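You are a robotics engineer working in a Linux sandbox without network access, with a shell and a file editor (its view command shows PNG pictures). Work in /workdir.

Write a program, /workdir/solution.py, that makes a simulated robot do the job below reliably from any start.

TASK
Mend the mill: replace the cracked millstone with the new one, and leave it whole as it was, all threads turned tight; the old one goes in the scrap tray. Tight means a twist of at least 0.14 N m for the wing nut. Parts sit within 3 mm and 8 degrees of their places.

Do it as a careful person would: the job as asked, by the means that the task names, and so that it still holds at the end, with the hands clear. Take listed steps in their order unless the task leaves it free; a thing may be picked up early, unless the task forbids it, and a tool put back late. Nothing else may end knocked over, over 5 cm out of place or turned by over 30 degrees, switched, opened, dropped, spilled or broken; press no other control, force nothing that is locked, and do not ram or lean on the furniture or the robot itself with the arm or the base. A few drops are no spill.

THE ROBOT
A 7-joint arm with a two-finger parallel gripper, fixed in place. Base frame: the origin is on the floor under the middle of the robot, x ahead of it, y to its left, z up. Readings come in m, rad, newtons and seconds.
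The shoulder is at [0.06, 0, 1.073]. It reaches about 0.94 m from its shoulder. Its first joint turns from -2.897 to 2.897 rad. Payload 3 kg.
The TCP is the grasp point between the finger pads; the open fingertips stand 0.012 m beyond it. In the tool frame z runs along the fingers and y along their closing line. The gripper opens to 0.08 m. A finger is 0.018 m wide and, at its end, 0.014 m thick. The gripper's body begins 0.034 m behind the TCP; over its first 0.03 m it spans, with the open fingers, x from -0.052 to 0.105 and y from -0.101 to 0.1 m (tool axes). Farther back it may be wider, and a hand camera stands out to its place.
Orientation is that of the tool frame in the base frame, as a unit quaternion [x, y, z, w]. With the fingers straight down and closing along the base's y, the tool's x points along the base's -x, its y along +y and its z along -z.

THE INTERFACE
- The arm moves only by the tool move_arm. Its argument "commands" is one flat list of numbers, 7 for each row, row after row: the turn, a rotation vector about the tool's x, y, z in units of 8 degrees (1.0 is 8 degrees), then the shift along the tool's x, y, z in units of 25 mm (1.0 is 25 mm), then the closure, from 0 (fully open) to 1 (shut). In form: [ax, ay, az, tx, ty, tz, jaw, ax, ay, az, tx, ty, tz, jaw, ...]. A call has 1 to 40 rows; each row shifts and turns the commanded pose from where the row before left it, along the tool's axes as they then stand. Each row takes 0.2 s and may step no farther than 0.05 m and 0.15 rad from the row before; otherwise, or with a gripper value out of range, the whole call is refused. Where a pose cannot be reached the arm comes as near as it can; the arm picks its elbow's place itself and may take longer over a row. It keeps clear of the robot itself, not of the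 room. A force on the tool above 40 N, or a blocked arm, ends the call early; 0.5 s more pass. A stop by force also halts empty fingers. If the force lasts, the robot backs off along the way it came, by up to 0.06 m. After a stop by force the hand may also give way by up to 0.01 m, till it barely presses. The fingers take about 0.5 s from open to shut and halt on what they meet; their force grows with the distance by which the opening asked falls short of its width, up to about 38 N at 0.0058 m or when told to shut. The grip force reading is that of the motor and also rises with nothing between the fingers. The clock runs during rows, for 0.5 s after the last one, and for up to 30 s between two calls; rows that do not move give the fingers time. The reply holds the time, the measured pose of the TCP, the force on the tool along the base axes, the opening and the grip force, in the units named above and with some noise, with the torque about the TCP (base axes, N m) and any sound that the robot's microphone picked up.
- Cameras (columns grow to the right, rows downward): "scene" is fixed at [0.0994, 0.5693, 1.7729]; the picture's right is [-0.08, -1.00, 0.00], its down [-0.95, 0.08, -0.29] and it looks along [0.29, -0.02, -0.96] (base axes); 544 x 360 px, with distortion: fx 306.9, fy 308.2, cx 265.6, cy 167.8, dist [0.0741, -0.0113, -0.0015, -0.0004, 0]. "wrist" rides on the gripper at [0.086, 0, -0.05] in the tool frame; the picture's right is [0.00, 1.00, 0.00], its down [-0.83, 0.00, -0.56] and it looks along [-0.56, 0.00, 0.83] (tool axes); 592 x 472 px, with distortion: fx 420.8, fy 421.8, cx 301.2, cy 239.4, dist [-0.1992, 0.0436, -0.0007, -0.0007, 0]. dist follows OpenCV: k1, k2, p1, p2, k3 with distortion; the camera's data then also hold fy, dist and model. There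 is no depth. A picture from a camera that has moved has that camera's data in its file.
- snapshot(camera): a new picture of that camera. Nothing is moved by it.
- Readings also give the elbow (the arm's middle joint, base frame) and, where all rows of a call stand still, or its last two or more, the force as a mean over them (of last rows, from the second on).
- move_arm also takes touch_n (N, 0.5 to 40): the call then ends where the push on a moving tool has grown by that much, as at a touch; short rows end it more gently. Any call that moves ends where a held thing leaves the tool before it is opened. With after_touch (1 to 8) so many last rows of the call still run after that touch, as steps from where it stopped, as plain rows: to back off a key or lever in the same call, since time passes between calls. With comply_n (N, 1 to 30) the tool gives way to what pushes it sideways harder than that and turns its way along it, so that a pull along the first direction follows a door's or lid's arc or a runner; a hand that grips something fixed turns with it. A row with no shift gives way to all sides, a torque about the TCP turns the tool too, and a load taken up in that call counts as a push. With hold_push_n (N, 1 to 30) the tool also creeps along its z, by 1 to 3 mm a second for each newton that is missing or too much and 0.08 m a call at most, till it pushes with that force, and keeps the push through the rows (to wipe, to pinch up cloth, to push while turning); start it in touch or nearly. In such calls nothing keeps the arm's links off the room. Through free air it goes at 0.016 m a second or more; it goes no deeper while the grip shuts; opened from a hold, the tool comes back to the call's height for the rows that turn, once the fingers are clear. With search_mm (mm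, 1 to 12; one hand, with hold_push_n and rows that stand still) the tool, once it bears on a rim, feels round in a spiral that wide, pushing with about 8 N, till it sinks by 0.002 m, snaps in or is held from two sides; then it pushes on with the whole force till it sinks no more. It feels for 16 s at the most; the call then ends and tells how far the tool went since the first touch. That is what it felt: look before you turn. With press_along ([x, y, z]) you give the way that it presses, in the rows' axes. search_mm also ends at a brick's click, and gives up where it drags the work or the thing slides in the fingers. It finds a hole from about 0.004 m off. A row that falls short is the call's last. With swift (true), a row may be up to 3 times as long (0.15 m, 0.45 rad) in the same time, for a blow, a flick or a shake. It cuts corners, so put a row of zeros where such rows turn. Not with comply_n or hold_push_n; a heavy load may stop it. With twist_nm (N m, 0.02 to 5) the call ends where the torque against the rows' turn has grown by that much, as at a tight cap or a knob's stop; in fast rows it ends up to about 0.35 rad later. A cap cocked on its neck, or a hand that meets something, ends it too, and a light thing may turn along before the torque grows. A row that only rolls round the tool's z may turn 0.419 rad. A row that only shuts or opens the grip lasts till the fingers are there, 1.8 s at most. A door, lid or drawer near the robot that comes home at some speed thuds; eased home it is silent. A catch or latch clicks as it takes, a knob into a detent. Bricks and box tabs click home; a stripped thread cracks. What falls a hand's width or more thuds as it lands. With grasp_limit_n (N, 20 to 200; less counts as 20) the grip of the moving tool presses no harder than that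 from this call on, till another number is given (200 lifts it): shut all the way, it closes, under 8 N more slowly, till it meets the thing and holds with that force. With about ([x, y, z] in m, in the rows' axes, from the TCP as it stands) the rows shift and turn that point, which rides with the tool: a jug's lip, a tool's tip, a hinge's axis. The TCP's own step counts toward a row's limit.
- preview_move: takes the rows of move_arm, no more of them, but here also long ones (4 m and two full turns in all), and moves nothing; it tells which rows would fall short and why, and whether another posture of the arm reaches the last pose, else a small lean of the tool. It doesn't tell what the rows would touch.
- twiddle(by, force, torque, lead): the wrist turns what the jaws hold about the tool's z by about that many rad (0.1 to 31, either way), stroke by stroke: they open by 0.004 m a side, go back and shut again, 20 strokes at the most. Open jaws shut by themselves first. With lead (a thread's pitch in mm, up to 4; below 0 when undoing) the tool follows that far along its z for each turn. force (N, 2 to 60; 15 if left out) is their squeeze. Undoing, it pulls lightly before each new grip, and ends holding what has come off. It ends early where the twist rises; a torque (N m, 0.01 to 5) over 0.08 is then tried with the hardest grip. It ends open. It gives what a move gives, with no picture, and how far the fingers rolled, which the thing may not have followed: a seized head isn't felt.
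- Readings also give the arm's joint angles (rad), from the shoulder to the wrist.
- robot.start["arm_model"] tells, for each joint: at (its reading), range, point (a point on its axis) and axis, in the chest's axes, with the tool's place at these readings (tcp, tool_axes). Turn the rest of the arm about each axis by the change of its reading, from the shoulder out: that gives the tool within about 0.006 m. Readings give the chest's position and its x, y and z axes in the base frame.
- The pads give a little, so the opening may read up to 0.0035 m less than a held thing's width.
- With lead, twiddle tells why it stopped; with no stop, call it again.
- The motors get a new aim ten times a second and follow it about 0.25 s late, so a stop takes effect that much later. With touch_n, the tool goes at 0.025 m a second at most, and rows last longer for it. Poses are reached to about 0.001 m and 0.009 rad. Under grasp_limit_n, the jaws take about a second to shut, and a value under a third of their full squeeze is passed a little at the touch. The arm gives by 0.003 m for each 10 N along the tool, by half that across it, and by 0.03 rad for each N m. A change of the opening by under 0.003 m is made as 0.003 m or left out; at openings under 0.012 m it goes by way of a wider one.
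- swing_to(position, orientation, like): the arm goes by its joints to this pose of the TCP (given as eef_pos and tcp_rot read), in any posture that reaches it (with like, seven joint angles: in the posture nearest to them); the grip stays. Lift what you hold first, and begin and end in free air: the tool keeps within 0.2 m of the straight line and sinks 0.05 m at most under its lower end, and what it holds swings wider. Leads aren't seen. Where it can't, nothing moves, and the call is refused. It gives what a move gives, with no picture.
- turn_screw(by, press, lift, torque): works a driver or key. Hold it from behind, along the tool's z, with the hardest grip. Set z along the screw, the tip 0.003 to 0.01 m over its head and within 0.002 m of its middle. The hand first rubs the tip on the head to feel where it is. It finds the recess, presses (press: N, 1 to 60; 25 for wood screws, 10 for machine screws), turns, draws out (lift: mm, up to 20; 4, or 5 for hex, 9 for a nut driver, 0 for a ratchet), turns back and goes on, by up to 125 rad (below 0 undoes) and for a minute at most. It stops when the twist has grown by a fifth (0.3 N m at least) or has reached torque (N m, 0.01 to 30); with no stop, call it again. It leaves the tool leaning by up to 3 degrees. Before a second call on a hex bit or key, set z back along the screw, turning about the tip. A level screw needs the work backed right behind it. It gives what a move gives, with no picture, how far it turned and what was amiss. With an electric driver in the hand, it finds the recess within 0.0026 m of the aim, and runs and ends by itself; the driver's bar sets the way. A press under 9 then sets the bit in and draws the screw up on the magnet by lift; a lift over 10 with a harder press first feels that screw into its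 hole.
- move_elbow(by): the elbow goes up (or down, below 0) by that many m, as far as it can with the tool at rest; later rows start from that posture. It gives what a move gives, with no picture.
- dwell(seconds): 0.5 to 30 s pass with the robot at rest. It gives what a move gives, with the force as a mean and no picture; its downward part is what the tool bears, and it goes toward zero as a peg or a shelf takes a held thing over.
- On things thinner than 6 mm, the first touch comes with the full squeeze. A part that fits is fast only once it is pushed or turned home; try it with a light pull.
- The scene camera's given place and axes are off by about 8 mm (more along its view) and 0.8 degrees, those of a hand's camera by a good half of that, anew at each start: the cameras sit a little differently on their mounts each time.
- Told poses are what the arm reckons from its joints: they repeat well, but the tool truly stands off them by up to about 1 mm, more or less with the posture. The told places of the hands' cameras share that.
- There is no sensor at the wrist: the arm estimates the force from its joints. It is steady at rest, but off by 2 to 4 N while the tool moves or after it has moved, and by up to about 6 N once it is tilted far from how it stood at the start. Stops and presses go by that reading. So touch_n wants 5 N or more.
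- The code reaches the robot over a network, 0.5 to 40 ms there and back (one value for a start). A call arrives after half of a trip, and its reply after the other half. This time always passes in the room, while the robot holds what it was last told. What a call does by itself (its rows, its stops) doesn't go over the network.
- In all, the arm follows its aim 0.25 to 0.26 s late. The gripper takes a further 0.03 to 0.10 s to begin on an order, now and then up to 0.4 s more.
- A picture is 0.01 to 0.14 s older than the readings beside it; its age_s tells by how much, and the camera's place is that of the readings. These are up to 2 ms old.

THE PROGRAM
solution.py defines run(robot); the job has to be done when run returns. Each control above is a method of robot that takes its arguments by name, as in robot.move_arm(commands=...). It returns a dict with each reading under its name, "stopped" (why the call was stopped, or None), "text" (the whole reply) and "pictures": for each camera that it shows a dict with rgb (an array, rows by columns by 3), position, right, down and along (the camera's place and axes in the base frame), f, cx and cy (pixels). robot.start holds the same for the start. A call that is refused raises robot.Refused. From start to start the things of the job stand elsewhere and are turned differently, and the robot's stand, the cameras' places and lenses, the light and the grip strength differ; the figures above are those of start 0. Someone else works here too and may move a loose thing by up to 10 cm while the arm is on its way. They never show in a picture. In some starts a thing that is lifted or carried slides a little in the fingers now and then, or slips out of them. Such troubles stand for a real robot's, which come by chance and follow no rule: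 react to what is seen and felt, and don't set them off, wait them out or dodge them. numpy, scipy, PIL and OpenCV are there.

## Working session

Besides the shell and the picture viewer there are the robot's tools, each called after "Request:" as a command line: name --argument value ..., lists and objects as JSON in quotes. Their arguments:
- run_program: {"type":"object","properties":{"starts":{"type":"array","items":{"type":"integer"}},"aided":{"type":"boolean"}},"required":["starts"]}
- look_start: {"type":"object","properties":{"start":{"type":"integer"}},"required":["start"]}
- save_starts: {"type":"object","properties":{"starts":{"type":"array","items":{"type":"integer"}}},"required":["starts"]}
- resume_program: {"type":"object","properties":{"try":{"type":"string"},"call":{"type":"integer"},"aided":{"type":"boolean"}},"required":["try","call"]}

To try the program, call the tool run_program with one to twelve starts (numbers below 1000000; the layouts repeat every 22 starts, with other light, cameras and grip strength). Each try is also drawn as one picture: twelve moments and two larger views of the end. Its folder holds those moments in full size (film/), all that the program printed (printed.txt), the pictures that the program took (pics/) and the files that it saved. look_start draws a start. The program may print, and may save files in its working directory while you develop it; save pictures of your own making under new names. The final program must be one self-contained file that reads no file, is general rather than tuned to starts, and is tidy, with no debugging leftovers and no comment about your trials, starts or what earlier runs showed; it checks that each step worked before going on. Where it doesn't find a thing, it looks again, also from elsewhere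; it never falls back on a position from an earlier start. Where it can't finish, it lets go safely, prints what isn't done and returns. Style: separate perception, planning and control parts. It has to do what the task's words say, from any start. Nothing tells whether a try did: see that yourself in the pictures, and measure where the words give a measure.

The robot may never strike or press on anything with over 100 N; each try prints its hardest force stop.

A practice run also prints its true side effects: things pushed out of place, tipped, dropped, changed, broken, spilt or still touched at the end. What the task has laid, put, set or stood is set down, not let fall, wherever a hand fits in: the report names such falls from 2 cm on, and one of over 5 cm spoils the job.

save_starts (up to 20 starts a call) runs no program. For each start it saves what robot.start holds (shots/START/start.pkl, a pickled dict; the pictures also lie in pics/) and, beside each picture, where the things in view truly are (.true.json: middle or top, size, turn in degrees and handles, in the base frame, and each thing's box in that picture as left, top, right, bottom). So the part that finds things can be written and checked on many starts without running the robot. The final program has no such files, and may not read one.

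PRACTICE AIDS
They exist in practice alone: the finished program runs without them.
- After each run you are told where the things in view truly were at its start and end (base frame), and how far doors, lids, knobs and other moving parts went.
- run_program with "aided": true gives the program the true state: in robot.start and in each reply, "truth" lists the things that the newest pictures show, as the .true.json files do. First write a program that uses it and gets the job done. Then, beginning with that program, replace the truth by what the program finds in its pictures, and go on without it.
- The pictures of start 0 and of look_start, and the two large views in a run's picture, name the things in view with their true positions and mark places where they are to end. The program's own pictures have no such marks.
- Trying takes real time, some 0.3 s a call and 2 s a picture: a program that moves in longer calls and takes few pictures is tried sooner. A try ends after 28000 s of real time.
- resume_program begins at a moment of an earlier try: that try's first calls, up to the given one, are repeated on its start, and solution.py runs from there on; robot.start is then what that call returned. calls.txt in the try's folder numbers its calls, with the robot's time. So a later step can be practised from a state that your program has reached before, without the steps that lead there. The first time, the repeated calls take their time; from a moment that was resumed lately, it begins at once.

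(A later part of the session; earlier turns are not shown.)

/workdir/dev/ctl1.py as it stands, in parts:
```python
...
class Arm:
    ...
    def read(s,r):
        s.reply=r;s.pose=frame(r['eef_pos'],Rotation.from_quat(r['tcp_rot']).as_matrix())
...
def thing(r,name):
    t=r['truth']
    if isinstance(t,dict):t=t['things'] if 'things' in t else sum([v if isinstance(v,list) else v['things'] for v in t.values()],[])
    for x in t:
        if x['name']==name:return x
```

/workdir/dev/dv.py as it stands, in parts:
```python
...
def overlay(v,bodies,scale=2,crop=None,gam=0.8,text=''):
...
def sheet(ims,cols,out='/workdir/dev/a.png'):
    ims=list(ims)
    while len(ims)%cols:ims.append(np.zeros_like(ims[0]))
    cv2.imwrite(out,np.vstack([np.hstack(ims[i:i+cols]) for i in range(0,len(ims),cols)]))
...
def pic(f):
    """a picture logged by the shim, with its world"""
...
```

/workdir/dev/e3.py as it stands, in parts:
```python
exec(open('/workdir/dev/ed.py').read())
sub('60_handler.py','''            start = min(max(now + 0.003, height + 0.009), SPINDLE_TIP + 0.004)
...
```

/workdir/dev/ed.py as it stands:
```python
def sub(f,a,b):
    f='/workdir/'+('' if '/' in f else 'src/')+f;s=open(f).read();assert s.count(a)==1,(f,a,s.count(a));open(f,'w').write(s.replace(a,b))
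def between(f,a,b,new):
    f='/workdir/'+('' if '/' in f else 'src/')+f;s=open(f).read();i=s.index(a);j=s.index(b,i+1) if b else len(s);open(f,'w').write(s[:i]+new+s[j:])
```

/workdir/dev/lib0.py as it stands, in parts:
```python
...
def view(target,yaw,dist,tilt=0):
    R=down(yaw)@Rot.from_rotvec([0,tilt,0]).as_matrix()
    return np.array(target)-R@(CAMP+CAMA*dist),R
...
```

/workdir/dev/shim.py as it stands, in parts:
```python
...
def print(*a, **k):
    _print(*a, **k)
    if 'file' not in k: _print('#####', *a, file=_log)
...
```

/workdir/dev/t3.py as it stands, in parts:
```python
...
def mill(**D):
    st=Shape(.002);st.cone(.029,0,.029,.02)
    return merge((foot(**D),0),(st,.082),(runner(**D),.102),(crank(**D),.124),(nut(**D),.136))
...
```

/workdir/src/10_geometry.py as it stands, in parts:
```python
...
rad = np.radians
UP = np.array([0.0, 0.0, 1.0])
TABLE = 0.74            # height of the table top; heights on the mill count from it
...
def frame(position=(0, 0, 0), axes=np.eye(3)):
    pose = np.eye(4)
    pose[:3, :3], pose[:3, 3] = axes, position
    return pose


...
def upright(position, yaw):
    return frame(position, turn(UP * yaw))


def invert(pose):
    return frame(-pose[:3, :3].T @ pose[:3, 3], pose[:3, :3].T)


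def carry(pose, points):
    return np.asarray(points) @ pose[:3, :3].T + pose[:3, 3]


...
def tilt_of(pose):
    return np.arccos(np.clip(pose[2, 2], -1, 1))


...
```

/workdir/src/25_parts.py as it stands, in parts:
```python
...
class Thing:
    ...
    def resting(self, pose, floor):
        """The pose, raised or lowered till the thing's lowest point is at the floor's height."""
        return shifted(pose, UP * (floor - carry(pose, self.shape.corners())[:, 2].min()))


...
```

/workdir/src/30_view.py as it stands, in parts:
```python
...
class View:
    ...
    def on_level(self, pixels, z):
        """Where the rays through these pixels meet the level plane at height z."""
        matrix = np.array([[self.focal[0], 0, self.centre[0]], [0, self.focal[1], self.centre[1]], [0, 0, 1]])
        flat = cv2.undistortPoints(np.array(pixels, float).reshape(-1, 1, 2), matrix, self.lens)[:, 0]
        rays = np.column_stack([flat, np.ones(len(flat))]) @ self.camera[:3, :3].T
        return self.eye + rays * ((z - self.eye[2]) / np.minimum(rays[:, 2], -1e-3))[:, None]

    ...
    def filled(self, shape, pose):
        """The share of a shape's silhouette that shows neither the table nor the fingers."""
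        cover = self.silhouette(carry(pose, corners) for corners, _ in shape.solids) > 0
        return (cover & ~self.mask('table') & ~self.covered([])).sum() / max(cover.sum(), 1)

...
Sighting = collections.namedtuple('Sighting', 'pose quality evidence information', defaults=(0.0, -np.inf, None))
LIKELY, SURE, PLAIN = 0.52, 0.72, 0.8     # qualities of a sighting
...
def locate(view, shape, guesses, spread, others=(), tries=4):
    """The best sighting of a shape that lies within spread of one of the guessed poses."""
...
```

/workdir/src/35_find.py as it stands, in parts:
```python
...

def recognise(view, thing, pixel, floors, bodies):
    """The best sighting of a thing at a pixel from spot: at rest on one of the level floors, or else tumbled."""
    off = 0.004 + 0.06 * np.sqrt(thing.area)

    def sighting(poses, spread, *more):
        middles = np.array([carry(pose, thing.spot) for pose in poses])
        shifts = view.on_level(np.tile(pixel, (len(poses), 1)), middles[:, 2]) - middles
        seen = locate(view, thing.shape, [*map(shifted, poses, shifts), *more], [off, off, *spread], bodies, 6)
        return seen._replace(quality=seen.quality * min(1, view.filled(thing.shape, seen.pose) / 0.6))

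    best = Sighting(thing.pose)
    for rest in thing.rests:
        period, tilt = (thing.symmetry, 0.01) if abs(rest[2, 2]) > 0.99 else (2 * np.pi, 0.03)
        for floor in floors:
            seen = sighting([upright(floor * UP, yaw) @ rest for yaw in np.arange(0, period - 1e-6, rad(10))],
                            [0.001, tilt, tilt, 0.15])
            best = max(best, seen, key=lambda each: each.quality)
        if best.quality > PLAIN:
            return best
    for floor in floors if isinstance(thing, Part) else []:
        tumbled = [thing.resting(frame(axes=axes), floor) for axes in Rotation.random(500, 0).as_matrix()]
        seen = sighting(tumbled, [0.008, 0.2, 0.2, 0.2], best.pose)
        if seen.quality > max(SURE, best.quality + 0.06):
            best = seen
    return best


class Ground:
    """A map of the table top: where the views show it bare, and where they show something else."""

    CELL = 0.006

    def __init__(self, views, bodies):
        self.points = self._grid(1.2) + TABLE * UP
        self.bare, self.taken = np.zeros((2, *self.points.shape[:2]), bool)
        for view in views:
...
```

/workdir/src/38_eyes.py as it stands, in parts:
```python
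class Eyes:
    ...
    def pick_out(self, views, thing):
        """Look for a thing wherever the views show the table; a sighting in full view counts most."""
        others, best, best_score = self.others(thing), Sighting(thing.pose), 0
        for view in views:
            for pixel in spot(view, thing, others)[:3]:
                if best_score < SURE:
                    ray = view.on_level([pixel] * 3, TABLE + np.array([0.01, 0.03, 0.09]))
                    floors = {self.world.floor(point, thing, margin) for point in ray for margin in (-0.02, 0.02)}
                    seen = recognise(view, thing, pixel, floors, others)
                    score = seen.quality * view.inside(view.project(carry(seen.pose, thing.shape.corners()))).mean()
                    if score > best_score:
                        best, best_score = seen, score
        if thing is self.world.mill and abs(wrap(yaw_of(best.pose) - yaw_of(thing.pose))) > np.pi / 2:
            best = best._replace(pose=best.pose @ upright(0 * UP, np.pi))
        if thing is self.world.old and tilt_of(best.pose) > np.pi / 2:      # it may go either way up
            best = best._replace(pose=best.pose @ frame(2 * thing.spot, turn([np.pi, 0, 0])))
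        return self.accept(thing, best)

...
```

```bash
cd /workdir && sed -n '273,357p' runs/036_start0/log.txt | cut -c1-190
```

```text
##### DROP cracked stone [170.  12. 251.]
c242 t375.6 move_1 p[554.0 491.0 989.9] g79.9 F[0, 0, 0] Mz0.05 q3 -0.07 q7 0.70  
##### put the cracked stone in the scrap tray: the cracked stone slipped out of the fingers
c243 t377.4 swing p[555.0 488.9 1001.8] g79.9 F[-1, 0, 0] Mz-0.05 [0.78, 0.5, -0.01, 1.56, 0.02, 1.05, -0.08]  
c244 t379.2 swing p[559.2 488.9 1018.1] g79.9 F[-1, 0, 1] Mz0.11 [0.78, 0.48, 0.04, 1.55, -0.2, 1.06, -0.86]  
c245 t381.0 swing p[564.0 492.0 1040.3] g79.9 F[-2, 1, 2] Mz0.27 [0.83, 0.46, 0.02, 1.55, -0.4, 1.07, -1.66]  
c246 pic 027
      SEE cracked stone q0.84 [219.5 303.0 755.4] yaw[-64.4] tilt[42.5] ERR [-514.3 -164.8 -5.2] yaw [-4.4] truetilt 64  
c247 t403.3 swing p[450.3 442.8 1032.3] g79.9 F[0, 1, 0] Mz-0.03 [0.87, 0.21, 0.02, 1.88, -0.2, 1.14, -0.98]  
c248 t404.9 swing p[331.7 376.1 1015.1] g79.9 F[1, 0, 1] Mz0.07 [0.9, -0.04, 0.05, 2.23, 0.0, 1.2, -0.31]  
c249 t406.6 swing p[215.3 298.0 990.4] g79.9 F[0, 1, 0] Mz0.10 [0.95, -0.3, 0.04, 2.58, 0.21, 1.26, 0.36]  
c250 t407.7 move_3 p[214.9 298.4 930.0] g79.9 F[1, -1, 2] Mz-0.16 q3 0.06 q7 0.32  
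c251 t408.8 move_3 p[215.2 298.4 872.8] g79.9 F[0, 0, 0] Mz0.06 q3 0.07 q7 0.29  
c252 pic 028
      SEE cracked stone q0.00 [219.5 303.0 755.4] yaw[-64.4] tilt[42.5] ERR [-514.3 -164.8 -5.2] yaw [-4.4] truetilt 64  REJECTED
c253 t410.6 move_6 p[215.3 298.5 990.1] g79.9 F[1, 0, -1] Mz0.01 q3 0.02 q7 0.36  
c254 t413.0 swing p[378.8 428.2 1031.0] g79.9 F[0, 1, 0] Mz0.14 [0.85, 0.09, -0.0, 2.04, 0.3, 1.19, 0.97]  
c255 t414.5 swing p[564.2 492.1 1040.2] g79.9 F[0, 0, -1] Mz0.04 [0.72, 0.48, -0.03, 1.51, 0.39, 1.13, 1.58]  
c256 pic 029
      SEE cracked stone q0.92 [722.0 456.1 763.8] yaw[16.8] tilt[64.6] ERR [-2.5 0.9 0.1] yaw [-3.2] truetilt 64  
c257 t428.8 swing p[600.0 468.6 1019.8] g79.9 F[0, 1, -1] Mz0.19 [0.68, 0.5, 0.0, 1.53, 0.18, 1.01, 0.64]  
c258 t430.7 swing p[633.6 450.3 1006.1] g79.9 F[-1, 0, 1] Mz0.08 [0.64, 0.53, 0.04, 1.54, -0.04, 0.91, -0.3]  
c259 t432.7 swing p[661.6 438.5 996.7] g79.9 F[0, 1, 1] Mz0.02 [0.64, 0.55, 0.02, 1.55, -0.23, 0.8, -1.26]  
c260 t434.7 swing p[683.0 433.8 990.1] g79.9 F[-2, 2, 0] Mz0.38 [0.61, 0.57, 0.04, 1.57, -0.44, 0.69, -2.21]  
c261 t435.8 move_3 p[682.7 433.8 929.5] g79.9 F[-1, 1, 0] Mz0.16 q3 0.02 q7 -2.15  
c262 t436.9 move_3 p[682.9 434.2 878.9] g79.9 F[-1, 0, 1] Mz0.30 q3 -0.01 q7 -2.10  
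c263 pic 030
      SEE cracked stone q0.93 [723.6 455.7 762.8] yaw[16.9] tilt[64.4] ERR [-0.9 0.5 -0.9] yaw [-3.1] truetilt 64  
      RESCUE w58 lean 9 -> [52.0 23.2]
c264 t468.6 move_6 p[682.2 433.8 989.2] g79.9 F[0, 0, 2] Mz0.07 q3 0.04 q7 -2.21  
c265 t470.1 swing p[681.7 435.5 989.3] g79.9 F[-1, 1, 0] Mz0.10 [0.47, 0.62, 0.21, 1.46, -0.33, 0.84, -2.76]  
c266 t471.6 swing p[683.7 433.2 990.2] g79.9 F[0, 0, 0] Mz0.11 [0.32, 0.69, 0.38, 1.36, -0.23, 0.98, -3.3]  
c267 t473.3 move_6 p[728.1 464.2 853.5] g79.9 F[0, 0, 2] Mz0.27 q3 0.33 q7 -3.31  
c268 t474.8 move_1 p[729.3 465.2 852.3] g79.9 F[-1, 0, 0] Mz0.21 q3 0.33 q7 -3.31  
c269 pic 031
      SEE cracked stone q0.93 [723.7 455.9 762.7] yaw[17.1] tilt[64.4] ERR [-0.8 0.7 -1.0] yaw [-2.9] truetilt 64  
c270 t475.9 move_1 p[729.2 465.2 852.2] g79.9 F[-1, 0, 0] Mz0.22 q3 0.33 q7 -3.31  
c271 t480.4 move_20{'touch_n': 10} p[728.2 464.3 773.1] g79.9 F[0, 0, -1] Mz0.07 q3 0.32 q7 -3.32  
c272 pic 032
      SEE cracked stone q0.93 [723.9 455.6 762.5] yaw[17.1] tilt[64.4] ERR [-0.6 0.4 -1.1] yaw [-2.9] truetilt 64  
c273 t481.4 move_1{'touch_n': 10} p[728.3 464.1 773.2] g79.9 F[0, 0, -1] Mz0.07 q3 0.32 q7 -3.32  
c274 t482.1 move_1{'touch_n': 10} p[729.2 464.3 771.2] g79.9 F[0, 1, -1] Mz0.26 q3 0.31 q7 -3.32  
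c275 t483.5 move_1 p[729.5 464.7 772.2] g59.4 F[0, 2, 1] Mz0.26 q3 0.31 q7 -3.33  
c276 pic 033
      SEE cracked stone q0.95 [723.1 456.6 762.2] yaw[17.0] tilt[64.4] ERR [-0.3 0.4 -1.5] yaw [-3.0] truetilt 64 slip [-0.5 -1.7 0.8] [0.3 -0.1 0.7] 
c277 t486.8 move_10 p[684.4 433.5 988.7] g59.4 F[0, 1, -2] Mz-0.03 q3 0.42 q7 -3.29  
c278 t488.6 swing p[657.1 398.5 990.3] g59.4 F[0, 1, -2] Mz-0.01 [0.31, 0.59, 0.3, 1.48, 0.04, 1.03, -2.46]  
c279 t490.4 swing p[630.4 365.0 990.8] g59.4 F[1, 0, -2] Mz-0.01 [0.32, 0.49, 0.2, 1.63, 0.3, 1.07, -1.6]  
c280 t492.3 swing p[605.5 334.7 991.0] g59.4 F[0, 0, -1] Mz0.06 [0.32, 0.4, 0.11, 1.77, 0.56, 1.1, -0.75]  
c281 t494.2 swing p[587.1 306.4 990.1] g59.4 F[1, 0, -3] Mz0.10 [0.31, 0.32, 0.04, 1.92, 0.81, 1.12, 0.1]  
c282 t496.0 swing p[572.7 278.8 989.9] g59.4 F[0, 1, -3] Mz0.34 [0.29, 0.25, -0.02, 2.07, 1.06, 1.13, 0.94]  
c283 t497.7 move_6 p[573.0 279.0 844.8] g59.4 F[-1, -1, -1] Mz0.09 q3 0.02 q7 0.70  
c284 pic 034
      SEE cracked stone q0.98 [573.2 278.1 830.4] yaw[85.8] tilt[22.5] ERR [-1.1 0.2 -1.4] yaw [-3.2] truetilt 23 slip [-0.6 -2.0 0.8] [-0.4 0.5 1.2] 
c285 t498.7 move_1 p[572.7 279.0 845.0] g59.4 F[-1, -1, -1] Mz0.09 q3 0.02 q7 0.70  
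c286 t503.5 move_21{'touch_n': 10} p[572.5 278.3 763.1] g59.4 F[-1, 0, 0] Mz0.34 q3 0.04 q7 0.58  
c287 t504.4 move_1 p[572.6 278.0 762.6] g79.9 F[-1, 1, 0] Mz0.06 q3 0.04 q7 0.58  
c288 t505.7 move_4 p[571.8 277.9 843.0] g79.9 F[-1, 0, 0] Mz-0.18 q3 0.04 q7 0.70  
c289 pic 035
      SEE cracked stone q1.00 [571.0 281.3 739.9] yaw[84.9] tilt[0.0] ERR [-1.0 0.3 -0.1] yaw [-2.1] truetilt 0  
c290 t508.0 move_7 p[572.2 276.8 989.9] g79.9 F[-1, -1, -2] Mz-0.03 q3 0.02 q7 0.94  
c291 t509.0 swing p[571.2 281.8 990.5] g79.9 F[-2, 0, -1] Mz0.01 [0.31, 0.17, 0.03, 2.16, 1.05, 0.9, 1.1]  
c292 t511.0 move_7 p[571.4 281.8 836.2] g79.9 F[-1, 1, 0] Mz0.15 q3 0.08 q7 0.78  
c293 t511.7 move_1 p[571.2 281.6 836.2] g79.9 F[-1, 1, -1] Mz0.14 q3 0.08 q7 0.78  
c294 pic 036
      SEE cracked stone q0.93 [571.2 281.4 739.6] yaw[81.3] tilt[0.1] ERR [-0.8 0.4 -0.4] yaw [4.3] truetilt 0  
c295 t512.7 move_1 p[571.3 282.0 835.4] g79.9 F[0, 1, -1] Mz0.41 q3 0.09 q7 0.78  
c296 t517.2 move_20{'touch_n': 10} p[571.9 281.6 756.3] g79.9 F[0, 0, 0] Mz0.14 q3 0.09 q7 0.63  
c297 pic 037
      SEE cracked stone q1.00 [571.3 281.3 738.9] yaw[83.1] tilt[0.1] ERR [-0.6 0.3 -1.1] yaw [-3.9] truetilt 0  
c298 t518.2 move_1{'touch_n': 10} p[571.7 281.9 755.6] g79.9 F[0, 0, -1] Mz0.14 q3 0.08 q7 0.63  
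c299 t518.9 move_1{'touch_n': 10} p[570.7 280.7 754.7] g79.9 F[-1, 0, 1] Mz0.30 q3 0.08 q7 0.63  
c300 t520.4 move_1 p[571.6 280.5 754.8] g57.8 F[0, 0, 0] Mz0.16 q3 0.08 q7 0.63  
c301 t523.2 move_11 p[571.1 280.7 989.3] g57.8 F[-1, 0, -2] Mz0.05 q3 0.04 q7 1.10  
c302 t525.6 swing p[676.5 411.7 990.1] g57.8 F[-1, 0, -2] Mz0.18 [0.48, 0.56, 0.02, 1.59, 0.74, 0.82, 1.6]  
c303 t527.5 move_6 p[676.5 411.1 844.1] g57.8 F[-1, 0, -2] Mz0.10 q3 0.09 q7 1.41  
c304 pic 038
      SEE cracked stone q1.00 [676.0 408.7 828.3] yaw[79.8] tilt[10.2] ERR [-1.0 -0.5 -0.9] yaw [-4.2] truetilt 10 slip [0.2 -0.5 0.3] [-0.2 -0.4 0.3] 
      SEE scrap tray q0.89 [675.6 406.6 739.1] yaw[134.9] tilt[0.4] ERR [-0.4 -0.5 -8.9] yaw [-0.1] truetilt 0  
c305 t528.8 move_1 p[676.2 407.2 844.0] g57.8 F[-1, 0, -1] Mz0.02 q3 0.09 q7 1.40  
c306 t533.6 move_21{'touch_n': 10} p[677.1 406.5 763.0] g57.8 F[-2, 0, 3] Mz0.31 q3 0.13 q7 1.30  
c307 t535.4 move_1 p[677.2 406.4 762.9] g67.7 F[0, 0, -1] Mz0.26 q3 0.14 q7 1.30  
c308 t536.8 move_4 p[677.3 404.9 842.0] g67.7 F[-1, 0, 0] Mz-0.01 q3 0.11 q7 1.39  
c309 pic 039
      SEE cracked stone q1.00 [677.1 405.3 743.2] yaw[75.2] tilt[0.1] ERR [0.1 0.3 -0.8] yaw [1.2] truetilt 0  
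```

```bash
cd /workdir && cat dev/fall.py; cat dev/f3.py; cat dev/reg.py; cat dev/build.sh
```

```text
# usage: fall.py [names] : search for dropped parts in the 032 scenes
exec(open('/workdir/dev/dv.py').read())
import re
NAMES={'new stone':'new millstone','cracked stone':'cracked millstone','runner':'runner stone','crank':'mill crank','wing nut':'wing nut'}
MID={'new stone':[0,0,.01],'cracked stone':[0,0,.01],'runner':[0,0,.014],'crank':[.0415,0,.024],'wing nut':[0,0,.0122]}
def scenes(pat='032*'):
    for r in sorted(glob.glob('/workdir/runs/'+pat)):
        for n,p,rest in re.findall(r'DROP (.*) row \d+ pics (\d+) (.*)',open(r+'/printed.txt').read()):
            if rest!='?' and '-712' not in rest: yield r,n,int(p),rest
def judge(part,v):
    x=truth(v.d,NAMES[part.name])
    if not x: return 'no truth'
    return 'err %s tilt %.0f/%s'%(np.round((carry(part.pose,MID[part.name])-x['centre'])*1e3).astype(int),np.degrees(tilt_of(part.pose)),x['tilt'])
if __name__=='__main__':
  ims=[];want=sys.argv[1:]
  for r,n,p,rest in scenes():
    if want and not any(w in n for w in want): continue
    out=[]
    for k in range(3):
        v=pic(r+'/%03d.pkl'%(p+k));w=v.world;e=eyes_of(v);part=[t for t in w.parts if t.name==n][0]
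        for t in w.stack[w.stack.index(part):]: t.seen=False
        part.pose=w.on_spindle(0.16,0);Q=[];acc=e.accept
        def accept(t,s):
            if t is part:Q.append(s.quality)
            return acc(t,s)
        e.accept=accept;t0=time.time();ok=e.search(v,part)
        out.append('%s q%.2f %s %.0fs'%('OK ' if ok else '-- ',Q[-1],judge(part,v) if ok else '',time.time()-t0))
        if ok:break
    ims.append(overlay(v,[(part.shape,part.pose)] if ok else [],crop=240,text=''))
    print(r[-7:],n[:7],rest,' | '.join(out),flush=True)
  sheet(ims,7)
__name__='x';exec(open('/workdir/dev/fall.py').read())
def plan(r,n,p,k=0):
    v=pic(r+'/%03d.pkl'%(p+k));w=v.world;e=eyes_of(v);part=[t for t in w.parts if t.name==n][0]
    for t in w.stack[w.stack.index(part):]: t.seen=False
    part.pose=w.on_spindle(0.16,0);part.seen=False
    if not e.search(v,part): return 'not found'
    P=Planner(start_of(int(r.split('start')[1])%22),w);t0=time.time();out=judge(part,v)
    try:
        g=P.grasp(part)
        if g: return out+' proper'
        vp=P.viewpoint(part);out+=' view h%.0f lean %.0f'%((vp[2,3]-part.middle[2])*1e3,np.degrees(np.arcsin(vp[2,0])))
        g=P.rescue(part);W=part.pose@g.tool
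        out+=' w%.0f lean %.0f z%.0f -> set %s'%(g.width*1e3,np.degrees(np.arcsin(W[2,0])),(W[2,3]-TABLE)*1e3,np.round(np.degrees(setting_lean(invert(g.tool)))))
    except Setback as s: out+=' '+str(s)
    return out+' %.0fs'%(time.time()-t0)
S=[(r,n,p) for r,n,p,rest in scenes()]+[('/workdir/runs/030_start8','wing nut',10)]
for r,n,p in S[int(sys.argv[1])::2]: print(r[-7:],n[:7],plan(r,n,p),flush=True)
# replay all logged looks with the current perception; usage: reg.py [filter] [runs...]
exec(open('/workdir/dev/dv.py').read())
import re,multiprocessing as mp,inspect
N={'mill':'seed mill foot','new stone':'new millstone','cracked stone':'cracked millstone','runner':'runner stone','crank':'mill crank','wing nut':'wing nut','scrap tray':'scrap tray'}
M={'mill':[0,0,.075],'new stone':[0,0,.01],'cracked stone':[0,0,.01],'runner':[0,0,.014],'crank':[.0415,0,.024],'wing nut':[0,0,.0122],'scrap tray':[0,0,.004]}
def cases(runs):
    out=[]
    for r in runs:
        n=None;seen=[];going=False
        for l in open(r+'/log.txt'):
            if l.startswith('=====') and 'find the mill' not in l:going=True
            m=re.match(r'c\d+ pic (\d+)',l)
            if m:n=m.group(1);seen=[]
            m=re.match(r'\s+SEE (.*?) q([\d.]+)',l)
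            if m and going and m.group(1) not in seen:seen.append(m.group(1));out.append((r,n,m.group(1),float(m.group(2))))
    return out
def nominal(th,grip):
    g=min(th.grasps,key=lambda g:length(turn_vector((g.tool@grip)[:3,:3])))
    return g if length(turn_vector((g.tool@grip)[:3,:3]))<0.6 else g._replace(tool=invert(grip))
def one(c):
    r,n,name,q0=c
    v=pic(f'{r}/{n}.pkl');w=v.world;e=eyes_of(v);th=[t for t in (w.mill,w.tray,*w.parts) if t.name==name][0]
    if not v.d['truth']:return None
    res=[];acc=e.accept
    def accept(t,s):
        if t is th:res.append(s)
        return acc(t,s)
    e.accept=accept
    if w.held:w.held.pose=v.tool@w.grip
    t0=time.process_time()
    if th is w.held:
        kind='grip';e.measure_grip(v,*([nominal(th,w.grip)] if 'grasp' in inspect.signature(e.measure_grip).parameters else []))
    elif th.seen and not getattr(th,'fallen',False):kind='on' if th in w.mounted() else 'follow';e.follow(v,th)
    else:kind='search';e.search(v,th)
    dt=time.process_time()-t0;s=res[-1];x=[x for x in v.d['truth'] if x['name']==N[name]]
    if not x:return (c,kind,s.quality,np.full(3,9.),0,0,dt)
    x=x[0];return (c,kind,s.quality,carry(s.pose,M[name])-x.get('centre',x.get('top')),np.degrees(wrap(yaw_of(s.pose)-rad(x['yaw']),th.symmetry)),np.degrees(tilt_of(s.pose))-(x.get('tilt') or 0),dt)
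if __name__=='__main__':
    flt=sys.argv[1] if len(sys.argv)>1 else ''
    runs=sys.argv[2:] or sorted(os.path.dirname(f) for f in glob.glob('/workdir/runs/*/000.pkl'))
    cs=[c for c in cases(runs) if flt in c[2]]
    R=[r for r in mp.Pool(2).map(one,cs,1) if r]
    G=collections.defaultdict(list)
    for c,kind,q,err,dy,dtl,dt in R:
        bad=length(err)>0.0035 or (abs(dy)>4 and c[2]!='cracked stone') or abs(dtl)>5
        if bad or q<0.6:print(c[0][-10:],c[1],c[2],kind,'q%.2f (was %.2f)'%(q,c[3]),np.round(err*1e3,1),'yaw %.1f tilt %.1f'%(dy,dtl),'FALSE' if bad and q>=LIKELY else 'MISS' if not bad and q<LIKELY else '')
        if not bad:G[c[2],kind].append((q,length(err)*1e3,dt))
    for k,a in sorted(G.items()):a=np.array(a);print(k,len(a),'q min %.2f med %.2f; err med %.1f max %.1f; t %.1f'%(a[:,0].min(),np.median(a[:,0]),np.median(a[:,1]),a[:,1].max(),a[:,2].mean()))
cd /workdir; cat src/*.py > solution.py; [ "$1" = final ] || cat dev/shim.py >> solution.py; python -m pyflakes solution.py 2>/dev/null; python -c "import ast;ast.parse(open('solution.py').read())"; wc -l solution.py
```

```bash
cd /workdir && ls runs/030_start8 | tail -12; grep -n -E '#####|=====' runs/030_start8/log.txt | head -20 | cut -c1-200
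```

```text
035.pkl
036.pkl
037.pkl
038.pkl
039.pkl
calls.txt
film
film.png
log.txt
pics
printed.txt
solution.py
1:===== find the mill, the new stone and the tray
26:===== take off the wing nut
155:##### take off the wing nut: the wing nut slipped out of the fingers
161:===== take off the crank
187:===== take off the runner
214:===== put the cracked stone in the scrap tray
241:===== fit the new stone
282:===== fit the runner
310:===== fit the crank
341:===== screw the wing nut tight
342:##### screw the wing nut tight: the hand cannot get at the wing nut
343:##### screw the wing nut tight: the hand cannot get at the wing nut
344:##### screw the wing nut tight: the hand cannot get at the wing nut
345:##### screw the wing nut tight: the hand cannot get at the wing nut
346:##### screw the wing nut tight: the hand cannot get at the wing nut
347:##### screw the wing nut tight: the hand cannot get at the wing nut
348:===== draw the hand back
352:##### Not done: screw the wing nut tight; draw the hand back
```

```bash
cd /workdir && cp -r src /tmp/src_before_ctx && (OMP_NUM_THREADS=1 python dev/fall.py > /tmp/fall_before.txt 2>&1 &) ; OMP_NUM_THREADS=1 python - <<'E'
exec(open('/workdir/dev/dv.py').read())
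r='/workdir/runs/030_start8/%03d.pkl'
ims=[]
for i in (1,10,3,39):
    v=pic(r%i);w=v.world
    ims.append(overlay(v,[(w.leaflet.shape,w.leaflet.pose)] if w.leaflet.seen else [],1.3))
sheet(ims,2,'/workdir/dev/b.png')
print(carry(invert(w.mill.pose),w.nut.middle),carry(invert(w.leaflet.pose),w.nut.middle),np.degrees(tilt_of(w.nut.pose)))
E
```

```text
[-0.0878  0.1058  0.01  ] [ 0.0841 -0.0133  0.0093] 88.83623527389136
```

View /workdir/dev/b.png

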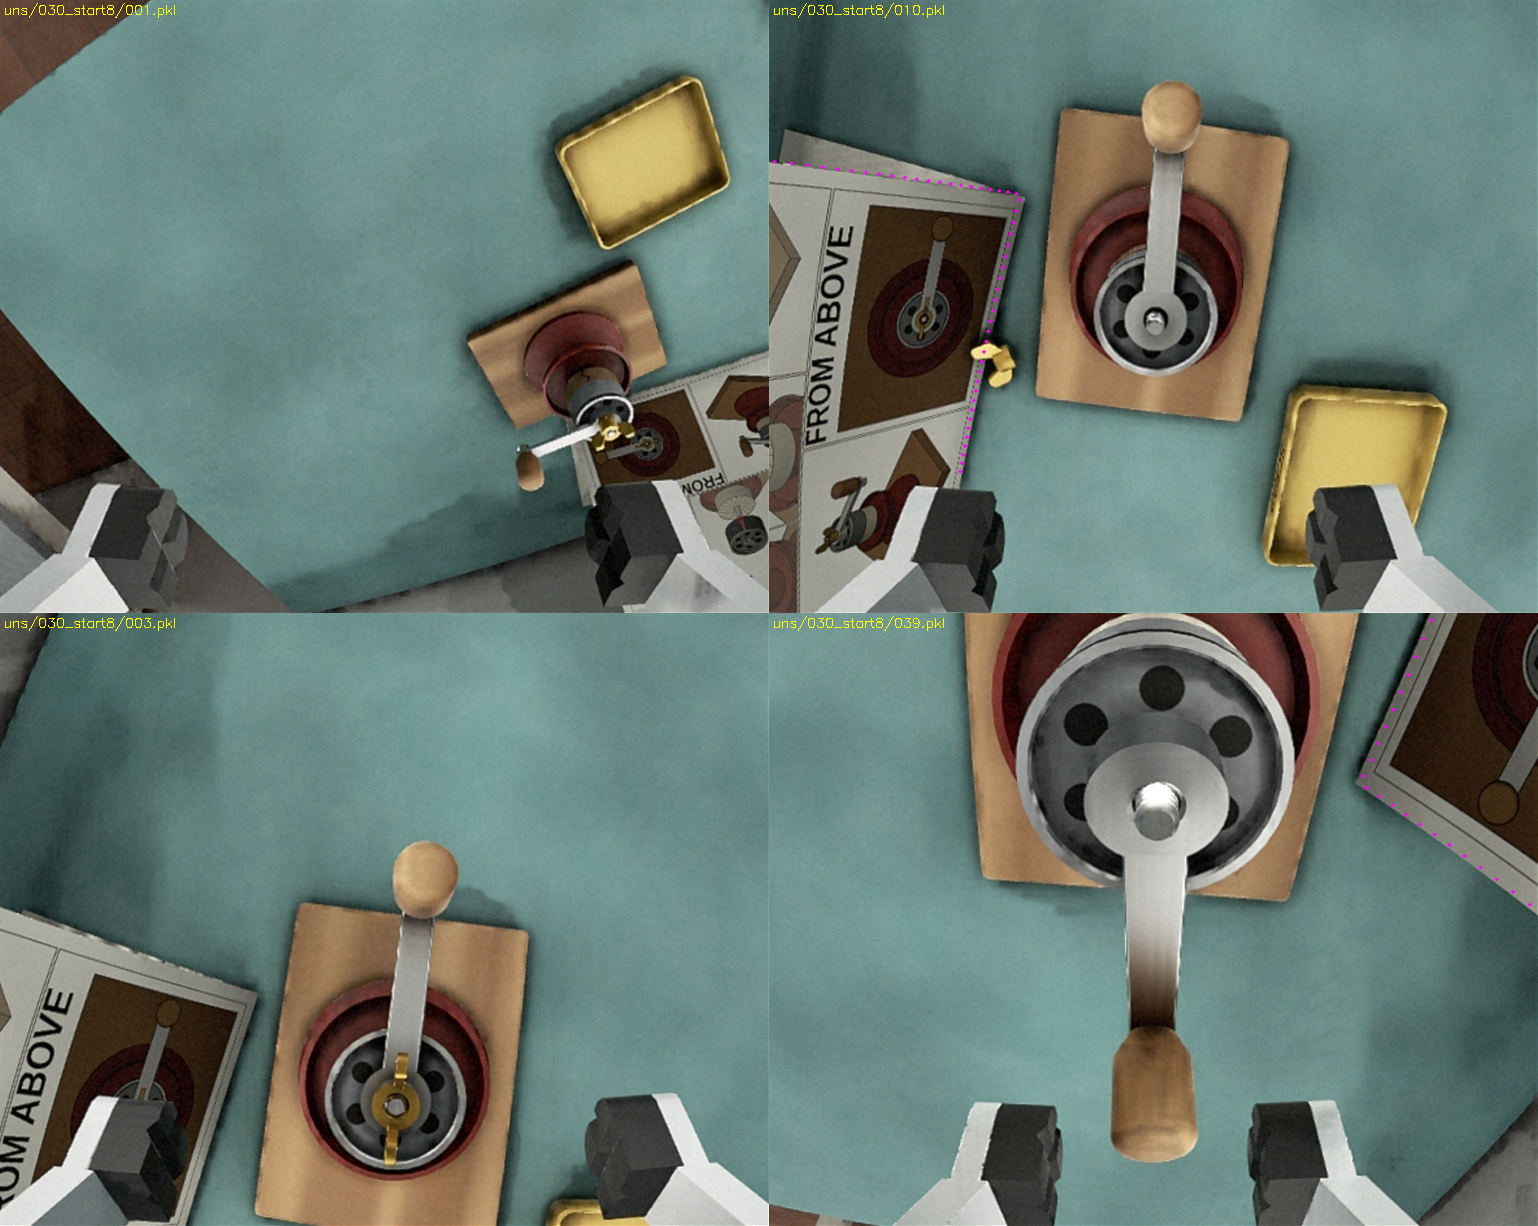

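```bash
cd /workdir && cat dev/f4.py; OMP_NUM_THREADS=1 python dev/f4.py 2>&1 | head -70
```

```text
__name__='x';exec(open('/workdir/dev/fall.py').read())
ims=[]
for r,n,p in [('/workdir/runs/032_start11','crank',15),('/workdir/runs/032_start18','wing nut',10),('/workdir/runs/030_start8','wing nut',10)]:
    v=pic(r+'/%03d.pkl'%p);w=v.world;e=eyes_of(v);part=[t for t in w.parts if t.name==n][0]
    for t in w.stack[w.stack.index(part):]: t.seen=False
    part.pose=w.on_spindle(0.16,0);part.seen=False;e.search(v,part)
    ims.append(overlay(v,[(part.shape,part.pose)]+w.bodies(part),scale=1))
    P=Planner(start_of(int(r.split('start')[1])%22),w);print(r,n,part.position,w.leaflet.pose[:3,3],np.degrees(yaw_of(w.leaflet.pose)))
    for pinch in part.pinches:
        closing,point=(part.pose@pinch.tool)[:3,[1,3]].T;print(' pinch',pinch.width,closing)
        if abs(closing[2])>.5:continue
        for yaw,lean in itertools.product(np.arctan2(-closing[0], closing[1]) + rad([0, 180]), np.linspace(*LEANS, 5)):
            work=frame(point,hand(yaw,lean))@frame(-.004*UP);work=shifted(work,max(0,w.floor(point,part,.01)+.015-work[2,3])*UP)
            ps,c=P.arm.postures([[overhead(work)],[above(work)],[work]])
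            print('   yaw %4.0f lean %3.0f strain %.2f'%(np.degrees(wrap(yaw-bearing(point))),np.degrees(lean),c[0]),{t.name:round(1e3*min(P.clearance(j,pinch.opening,[(t.shape,t.pose)])[0] for j in ps)) for t in w.standing() if np.isfinite(c[0]) and min(P.clearance(j,pinch.opening,[(t.shape,t.pose)])[0] for j in ps)<.01})
sheet(ims,3)
/workdir/runs/032_start11 crank [ 0.4141 -0.0512  0.7557] [ 0.834 -0.096  0.74 ] -73.99999999999997
 pinch 0.0132 [-0.9679 -0.2458 -0.0516]
   yaw  119 lean -33 strain inf {}
   yaw  119 lean -12 strain inf {}
   yaw  119 lean  10 strain 0.23 {'mill': -7, 'cracked stone': -2, 'runner': -3}
   yaw  119 lean  31 strain 0.10 {'mill': -7, 'cracked stone': 1, 'runner': 2, 'crank': 0}
   yaw  119 lean  52 strain 0.10 {'mill': -7, 'crank': -2}
   yaw  -61 lean -33 strain 0.10 {'mill': -7, 'cracked stone': 7, 'runner': 9, 'crank': 0}
   yaw  -61 lean -12 strain 0.20 {'mill': -7, 'cracked stone': -2, 'runner': -3, 'crank': 10}
   yaw  -61 lean  10 strain 0.34 {'mill': -7, 'cracked stone': -2, 'runner': -3}
   yaw  -61 lean  31 strain 0.24 {'mill': -6, 'cracked stone': -2, 'runner': 0}
   yaw  -61 lean  52 strain 0.24 {'mill': -7, 'cracked stone': 8, 'runner': 8}
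 pinch 0.0225 [ 0.2087 -0.9014  0.3792]
   yaw -147 lean -33 strain inf {}
   yaw -147 lean -12 strain 0.63 {'crank': 0}
   yaw -147 lean  10 strain 0.20 {'crank': -1}
   yaw -147 lean  31 strain 0.10 {'mill': 5, 'cracked stone': 9, 'runner': 1, 'crank': -2}
   yaw -147 lean  52 strain 0.10 {'mill': -12, 'cracked stone': -7, 'runner': -11, 'crank': -2}
   yaw   33 lean -33 strain 0.33 {'mill': -6, 'cracked stone': 6, 'runner': -2, 'crank': -2}
   yaw   33 lean -12 strain 1.38 {'mill': -7, 'cracked stone': 6, 'crank': -1}
   yaw   33 lean  10 strain inf {}
   yaw   33 lean  31 strain inf {}
   yaw   33 lean  52 strain inf {}
/workdir/runs/032_start18 wing nut [0.6756 0.0431 0.7491] [0.888 0.114 0.74 ] -82.00000000000001
 pinch 0.0168 [ 0.0115 -0.0122  0.9999]
 pinch 0.039 [ 0.6239 -0.7813 -0.0167]
   yaw -145 lean -33 strain 0.22 {'mill': -8, 'wing nut': 8}
   yaw -145 lean -12 strain 0.20 {'mill': -8, 'crank': 3, 'wing nut': 8}
   yaw -145 lean  10 strain 0.10 {'mill': -7, 'cracked stone': 3, 'runner': 0, 'crank': -7, 'wing nut': 8}
   yaw -145 lean  31 strain 0.10 {'mill': -10, 'cracked stone': -9, 'runner': -10, 'crank': -7, 'wing nut': 8}
   yaw -145 lean  52 strain 0.11 {'mill': -17, 'cracked stone': -9, 'runner': -11, 'crank': -5, 'wing nut': 8}
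   yaw   35 lean -33 strain 0.38 {'mill': -11, 'cracked stone': -10, 'runner': -9, 'crank': -9, 'wing nut': 8}
   yaw   35 lean -12 strain 0.46 {'mill': -7, 'cracked stone': -5, 'runner': -4, 'crank': -7, 'wing nut': 8}
   yaw   35 lean  10 strain 0.69 {'mill': -8, 'cracked stone': -7, 'runner': -8, 'crank': 0, 'wing nut': 8}
   yaw   35 lean  31 strain 0.22 {'mill': -8, 'runner': 9, 'wing nut': 8}
   yaw   35 lean  52 strain inf {}
 pinch 0.014 [-0.7814 -0.624   0.0013]
   yaw  125 lean -33 strain 0.96 {'mill': -8, 'wing nut': 7}
   yaw  125 lean -12 strain 0.17 {'mill': -8, 'cracked stone': -5, 'runner': -3, 'wing nut': 8}
   yaw  125 lean  10 strain 0.10 {'mill': -17, 'cracked stone': -8, 'runner': -11, 'crank': -5, 'wing nut': 8}
   yaw  125 lean  31 strain 0.10 {'mill': -10, 'cracked stone': -6, 'runner': -11, 'crank': -2, 'wing nut': 7}
   yaw  125 lean  52 strain 0.10 {'mill': -9, 'cracked stone': -9, 'runner': -10, 'crank': -19, 'wing nut': 7}
   yaw  -55 lean -33 strain 0.10 {'mill': -9, 'cracked stone': -6, 'runner': -11, 'crank': -7, 'wing nut': 7}
   yaw  -55 lean -12 strain 0.10 {'mill': -16, 'cracked stone': -10, 'runner': -10, 'crank': -11, 'wing nut': 8}
   yaw  -55 lean  10 strain 0.17 {'mill': -8, 'cracked stone': -6, 'runner': -5, 'crank': 3, 'wing nut': 7}
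   yaw  -55 lean  31 strain 0.14 {'mill': -8, 'wing nut': 7}
   yaw  -55 lean  52 strain 0.11 {'mill': -6, 'wing nut': 7}
/workdir/runs/030_start8 wing nut [ 0.855  -0.0115  0.749 ] [0.888 0.066 0.74 ] -96.00000000000001
 pinch 0.0168 [-0.014   0.0189  0.9997]
 pinch 0.039 [ 0.3964  0.918  -0.0118]
   yaw  -22 lean -33 strain inf {}
   yaw  -22 lean -12 strain inf {}
   yaw  -22 lean  10 strain 0.12 {'mill': -8, 'leaflet': -32, 'cracked stone': -3, 'runner': -3, 'crank': 8, 'wing nut': 8}
   yaw  -22 lean  31 strain 0.18 {'mill': -7, 'leaflet': -8, 'cracked stone': -7, 'runner': -20, 'crank': -6, 'wing nut': 8}
   yaw  -22 lean  52 strain 0.29 {'mill': -9, 'leaflet': -6, 'cracked stone': -7, 'runner': -17, 'crank': -2, 'wing nut': 8}
   yaw  158 lean -33 strain 0.19 {'mill': -7, 'leaflet': -7, 'cracked stone': -8, 'runner': -21, 'crank': -8, 'wing nut': 8}
   yaw  158 lean -12 strain 0.11 {'mill': -6, 'leaflet': -6, 'cracked stone': 0, 'runner': -2, 'crank': 10, 'wing nut': 8}
   yaw  158 lean  10 strain inf {}
   yaw  158 lean  31 strain inf {}
   yaw  158 lean  52 strain inf {}
 pinch 0.014 [ 0.918  -0.3961  0.0203]
   yaw -112 lean -33 strain 0.11 {'mill': -33, 'leaflet': -44, 'cracked stone': 1, 'runner': -14, 'crank': -19, 'wing nut': 7}
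   yaw -112 lean -12 strain 0.18 {'mill': -14, 'leaflet': -48, 'cracked stone': 3, 'runner': 4, 'crank': -2, 'wing nut': 7}
   yaw -112 lean  10 strain inf {}
   yaw -112 lean  31 strain inf {}
   yaw -112 lean  52 strain inf {}
   yaw   68 lean -33 strain inf {}
   yaw   68 lean -12 strain inf {}
   yaw   68 lean  10 strain 0.23 {'mill': -10, 'leaflet': -49, 'runner': 6, 'crank': 0, 'wing nut': 7}
   yaw   68 lean  31 strain 0.12 {'mill': -31, 'leaflet': -44, 'cracked stone': 5, 'runner': -12, 'crank': -17, 'wing nut': 7}
```

```bash
cd /workdir && sleep 240; cat /tmp/fall_before.txt
```

```text
_start0 wing nu [   4. -119.   13.] tilt 0 OK  q0.91 err [0 0 0] tilt 0/0 1s
_start0 crank [  78. -207.   14.] tilt 91 OK  q0.89 err [1 3 3] tilt 92/91 4s
_start0 runner [ 41. -85.  29.] tilt 37 OK  q0.98 err [0 1 0] tilt 38/37 35s
_start0 cracked [  0. -40. 100.] tilt 109 --  q0.36  10s | OK  q0.87 err [252 -64 -88] tilt 51/109 7s
_start1 wing nu [ 36. -71.  30.] tilt 0 OK  q0.97 err [ -8   1 -18] tilt 0/0 2s
_start1 crank [ 247. -223.   13.] tilt 91 --  q0.00  2s | --  q0.20  9s | OK  q0.83 err [-2  1 -1] tilt 95/91 3s
_start1 runner [  3.   2. 116.] tilt 0 OK  q0.99 err [-3  2  0] tilt 0/0 0s
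start11 wing nu [ -1.  -1. 156.] tilt 0 OK  q0.83 err [ 1  0 -5] tilt 0/0 1s
start11 crank [  30. -127.    9.] tilt 158 OK  q0.83 err [ 1 -1  0] tilt 157/158 6s
start11 cracked [-16. -94.  21.] tilt 23 OK  q0.93 err [ 1 -2  1] tilt 23/23 13s
start12 wing nu [ -35. -108.   12.] tilt 0 OK  q0.93 err [ 0 -1  0] tilt 0/0 2s
start12 crank [ -15. -125.   19.] tilt 91 OK  q0.79 err [-2  0 -5] tilt 91/91 25s
start12 runner [-27. -93.  41.] tilt 155 OK  q0.99 err [-1 -3 -1] tilt 155/155 23s
start12 cracked [  29. -102.   29.] tilt 56 OK  q0.93 err [ 0 -1  1] tilt 56/56 15s
start13 wing nu [  -2. -132.   10.] tilt 90 OK  q0.84 err [1 0 0] tilt 92/90 2s
start13 crank [261. -66.  10.] tilt 158 OK  q0.80 err [ 0 -1  0] tilt 158/158 13s
start13 runner [   1. -168.   29.] tilt 86 OK  q0.75 err [2 1 1] tilt 88/86 10s
start13 cracked [ 0. -0. 93.] tilt 0 OK  q0.96 err [0 0 1] tilt 0/0 0s
start16 wing nu [  50. -104.   12.] tilt 0 OK  q0.86 err [ 1 -2  0] tilt 0/0 1s
start16 crank [ 200. -176.   13.] tilt 91 OK  q0.85 err [38 29 44] tilt 119/91 11s
start16 runner [  50. -143.   14.] tilt 0 OK  q0.91 err [ 1 -1  0] tilt 0/0 1s
start16 cracked [-1. -0. 92.] tilt 0 OK  q0.93 err [ 1 -1  1] tilt 0/0 0s
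start17 wing nu [   6. -238.    9.] tilt 90 OK  q0.87 err [ 0 -1  0] tilt 90/90 2s
start17 crank [ 44.  -0. 143.] tilt 12 OK  q0.76 err [1 1 1] tilt 7/12 3s
start18 wing nu [ 28. -90.   9.] tilt 90 OK  q0.82 err [0 1 0] tilt 90/90 4s
start18 crank [  36. -147.   13.] tilt 91 OK  q0.72 err [ 0  1 -1] tilt 91/91 34s
start18 runner [  32. -153.   28.] tilt 86 OK  q0.53 err [3 1 1] tilt 91/86 11s
start18 cracked [  38. -151.   25.] tilt 43 OK  q0.99 err [2 1 3] tilt 43/43 7s
_start3 wing nu [-57. -52.  26.] tilt 120 OK  q0.70 err [-1  0 -2] tilt 119/120 31s
_start3 crank [ -64. -155.   13.] tilt 91 OK  q0.83 err [1 0 3] tilt 81/91 14s
_start3 runner [-67. -57.  39.] tilt 162 OK  q0.84 err [-1  1 -1] tilt 162/162 37s
_start3 cracked [-108.   10.   25.] tilt 34 OK  q0.89 err [1 0 1] tilt 34/34 13s
_start9 wing nu [-79. -90.  13.] tilt 0 OK  q0.92 err [ 0 -1  0] tilt 0/0 2s
_start9 crank [-24. -74.  43.] tilt 0 OK  q0.91 err [-1  1 -2] tilt 0/0 4s
_start9 runner [  1.  -1. 117.] tilt 0 OK  q1.00 err [ 0  1 -1] tilt 0/0 1s
_start9 cracked [ 0. -0. 93.] tilt 0 OK  q0.95 err [0 0 1] tilt 0/0 0s
```

```bash
cd /workdir && python - <<'E'
exec(open('dev/ed.py').read())
between('35_find.py','def recognise(','class Ground:','''def recognise(view, thing, pixel, world, bodies):
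    """The best sighting of a thing at a pixel from spot: at rest on one of the level floors, or else tumbled."""
    off = 0.004 + 0.06 * np.sqrt(thing.area)

    def floors_near(points):
        return {world.floor(point, thing, margin) for point in points for margin in (-0.015, 0.015)}

    def sighting(floor, poses, spread, *more):
        middles = np.array([carry(pose, thing.spot) for pose in poses]) + floor * UP
        shifts = view.on_level(np.tile(pixel, (len(poses), 1)), middles[:, 2]) - middles + floor * UP
        seen = locate(view, thing.shape, [*map(shifted, poses, shifts), *more], [off, off, *spread], bodies, 6)
        if floor not in floors_near([carry(seen.pose, thing.spot)]):
            return Sighting(thing.pose)
        trust = np.clip(view.filled(thing.shape, seen.pose) / 0.6, 0.01, 1)
        return seen._replace(quality=seen.quality * trust, evidence=seen.evidence * trust)

    best = Sighting(thing.pose)
    floors = floors_near(view.on_level([pixel] * 3, TABLE + np.array([0.01, 0.03, 0.09])))
    for rest in thing.rests:
        period, tilt = (thing.symmetry, 0.01) if abs(rest[2, 2]) > 0.99 else (2 * np.pi, 0.03)
        poses = [upright(0 * UP, yaw) @ rest for yaw in np.arange(0, period - 1e-6, rad(10))]
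        for floor in floors:
            best = max(best, sighting(floor, poses, [0.001, tilt, tilt, 0.15]), key=lambda seen: seen.evidence)
        if best.quality > PLAIN:
            return best
    for floor in floors if isinstance(thing, Part) else []:
        poses = [thing.resting(frame(axes=axes), 0) for axes in Rotation.random(500, 0).as_matrix()]
        seen = sighting(floor, poses, [0.008, 0.2, 0.2, 0.2], best.pose)
        if seen.quality > max(SURE, best.quality + 0.06) and seen.evidence > best.evidence:
            best = seen
    return best


''')
sub('38_eyes.py','''                    ray = view.on_level([pixel] * 3, TABLE + np.array([0.01, 0.03, 0.09]))
                    floors = {self.world.floor(point, thing, margin) for point in ray for margin in (-0.02, 0.02)}
                    seen = recognise(view, thing, pixel, floors, others)
''','''                    seen = recognise(view, thing, pixel, self.world, others)
''')
E
OMP_NUM_THREADS=1 python dev/fall.py 'wing' 'cracked' > /tmp/fa.txt 2>&1 & cd /workdir; OMP_NUM_THREADS=1 python dev/fall.py crank runner > /tmp/fb.txt 2>&1; wait; cat /tmp/fa.txt /tmp/fb.txt
```

```text
_start0 wing nu [   4. -119.   13.] tilt 0 OK  q0.91 err [0 0 0] tilt 0/0 1s
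_start0 cracked [  0. -40. 100.] tilt 109 --  q0.36  11s | OK  q0.87 err [252 -64 -88] tilt 51/109 7s
_start1 wing nu [ 36. -71.  30.] tilt 0 OK  q0.92 err [-3  2 -2] tilt 0/0 2s
start11 wing nu [ -1.  -1. 156.] tilt 0 OK  q0.83 err [ 1  0 -5] tilt 0/0 1s
start11 cracked [-16. -94.  21.] tilt 23 OK  q0.93 err [ 1 -2  1] tilt 23/23 13s
start12 wing nu [ -35. -108.   12.] tilt 0 OK  q0.93 err [ 0 -1  0] tilt 0/0 2s
start12 cracked [  29. -102.   29.] tilt 56 OK  q0.93 err [ 0 -1  1] tilt 56/56 14s
start13 wing nu [  -2. -132.   10.] tilt 90 OK  q0.84 err [1 0 0] tilt 92/90 1s
start13 cracked [ 0. -0. 93.] tilt 0 OK  q0.96 err [0 0 1] tilt 0/0 0s
start16 wing nu [  50. -104.   12.] tilt 0 OK  q0.86 err [ 1 -2  0] tilt 0/0 1s
start16 cracked [-1. -0. 92.] tilt 0 OK  q0.93 err [ 1 -1  1] tilt 0/0 0s
start17 wing nu [   6. -238.    9.] tilt 90 OK  q0.87 err [ 0 -1  0] tilt 90/90 2s
start18 wing nu [ 28. -90.   9.] tilt 90 OK  q0.82 err [0 1 0] tilt 90/90 3s
start18 cracked [  38. -151.   25.] tilt 43 OK  q0.99 err [2 1 3] tilt 43/43 6s
_start3 wing nu [-57. -52.  26.] tilt 120 OK  q0.70 err [-1  0 -2] tilt 119/120 31s
_start3 cracked [-108.   10.   25.] tilt 34 OK  q0.89 err [1 0 1] tilt 34/34 13s
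_start9 wing nu [-79. -90.  13.] tilt 0 OK  q0.92 err [ 0 -1  0] tilt 0/0 2s
_start9 cracked [ 0. -0. 93.] tilt 0 OK  q0.95 err [0 0 1] tilt 0/0 0s
_start0 crank [  78. -207.   14.] tilt 91 OK  q0.89 err [1 3 3] tilt 92/91 3s
_start0 runner [ 41. -85.  29.] tilt 37 OK  q0.98 err [0 1 0] tilt 38/37 22s
_start1 crank [ 247. -223.   13.] tilt 91 --  q0.00  2s | --  q0.20  10s | OK  q0.83 err [-2  1 -1] tilt 95/91 3s
_start1 runner [  3.   2. 116.] tilt 0 OK  q0.99 err [-3  2  0] tilt 0/0 0s
start11 crank [  30. -127.    9.] tilt 158 OK  q0.83 err [ 1 -1  0] tilt 157/158 6s
start12 crank [ -15. -125.   19.] tilt 91 OK  q0.79 err [-2  0 -5] tilt 91/91 25s
start12 runner [-27. -93.  41.] tilt 155 OK  q0.99 err [-1 -3 -1] tilt 155/155 21s
start13 crank [261. -66.  10.] tilt 158 OK  q0.80 err [ 0 -1  0] tilt 158/158 13s
start13 runner [   1. -168.   29.] tilt 86 OK  q0.75 err [2 1 1] tilt 88/86 11s
start16 crank [ 200. -176.   13.] tilt 91 OK  q0.85 err [38 29 44] tilt 119/91 11s
start16 runner [  50. -143.   14.] tilt 0 OK  q0.91 err [ 1 -1  0] tilt 0/0 0s
start17 crank [ 44.  -0. 143.] tilt 12 OK  q0.76 err [1 1 1] tilt 7/12 2s
start18 crank [  36. -147.   13.] tilt 91 OK  q0.72 err [ 0  1 -1] tilt 91/91 35s
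start18 runner [  32. -153.   28.] tilt 86 OK  q0.53 err [3 1 1] tilt 91/86 10s
_start3 crank [ -64. -155.   13.] tilt 91 OK  q0.83 err [1 0 3] tilt 81/91 14s
_start3 runner [-67. -57.  39.] tilt 162 OK  q0.87 err [0 1 1] tilt 161/162 26s
_start9 crank [-24. -74.  43.] tilt 0 OK  q0.91 err [-1  1 -2] tilt 0/0 3s
_start9 runner [  1.  -1. 117.] tilt 0 OK  q1.00 err [ 0  1 -1] tilt 0/0 0s
```

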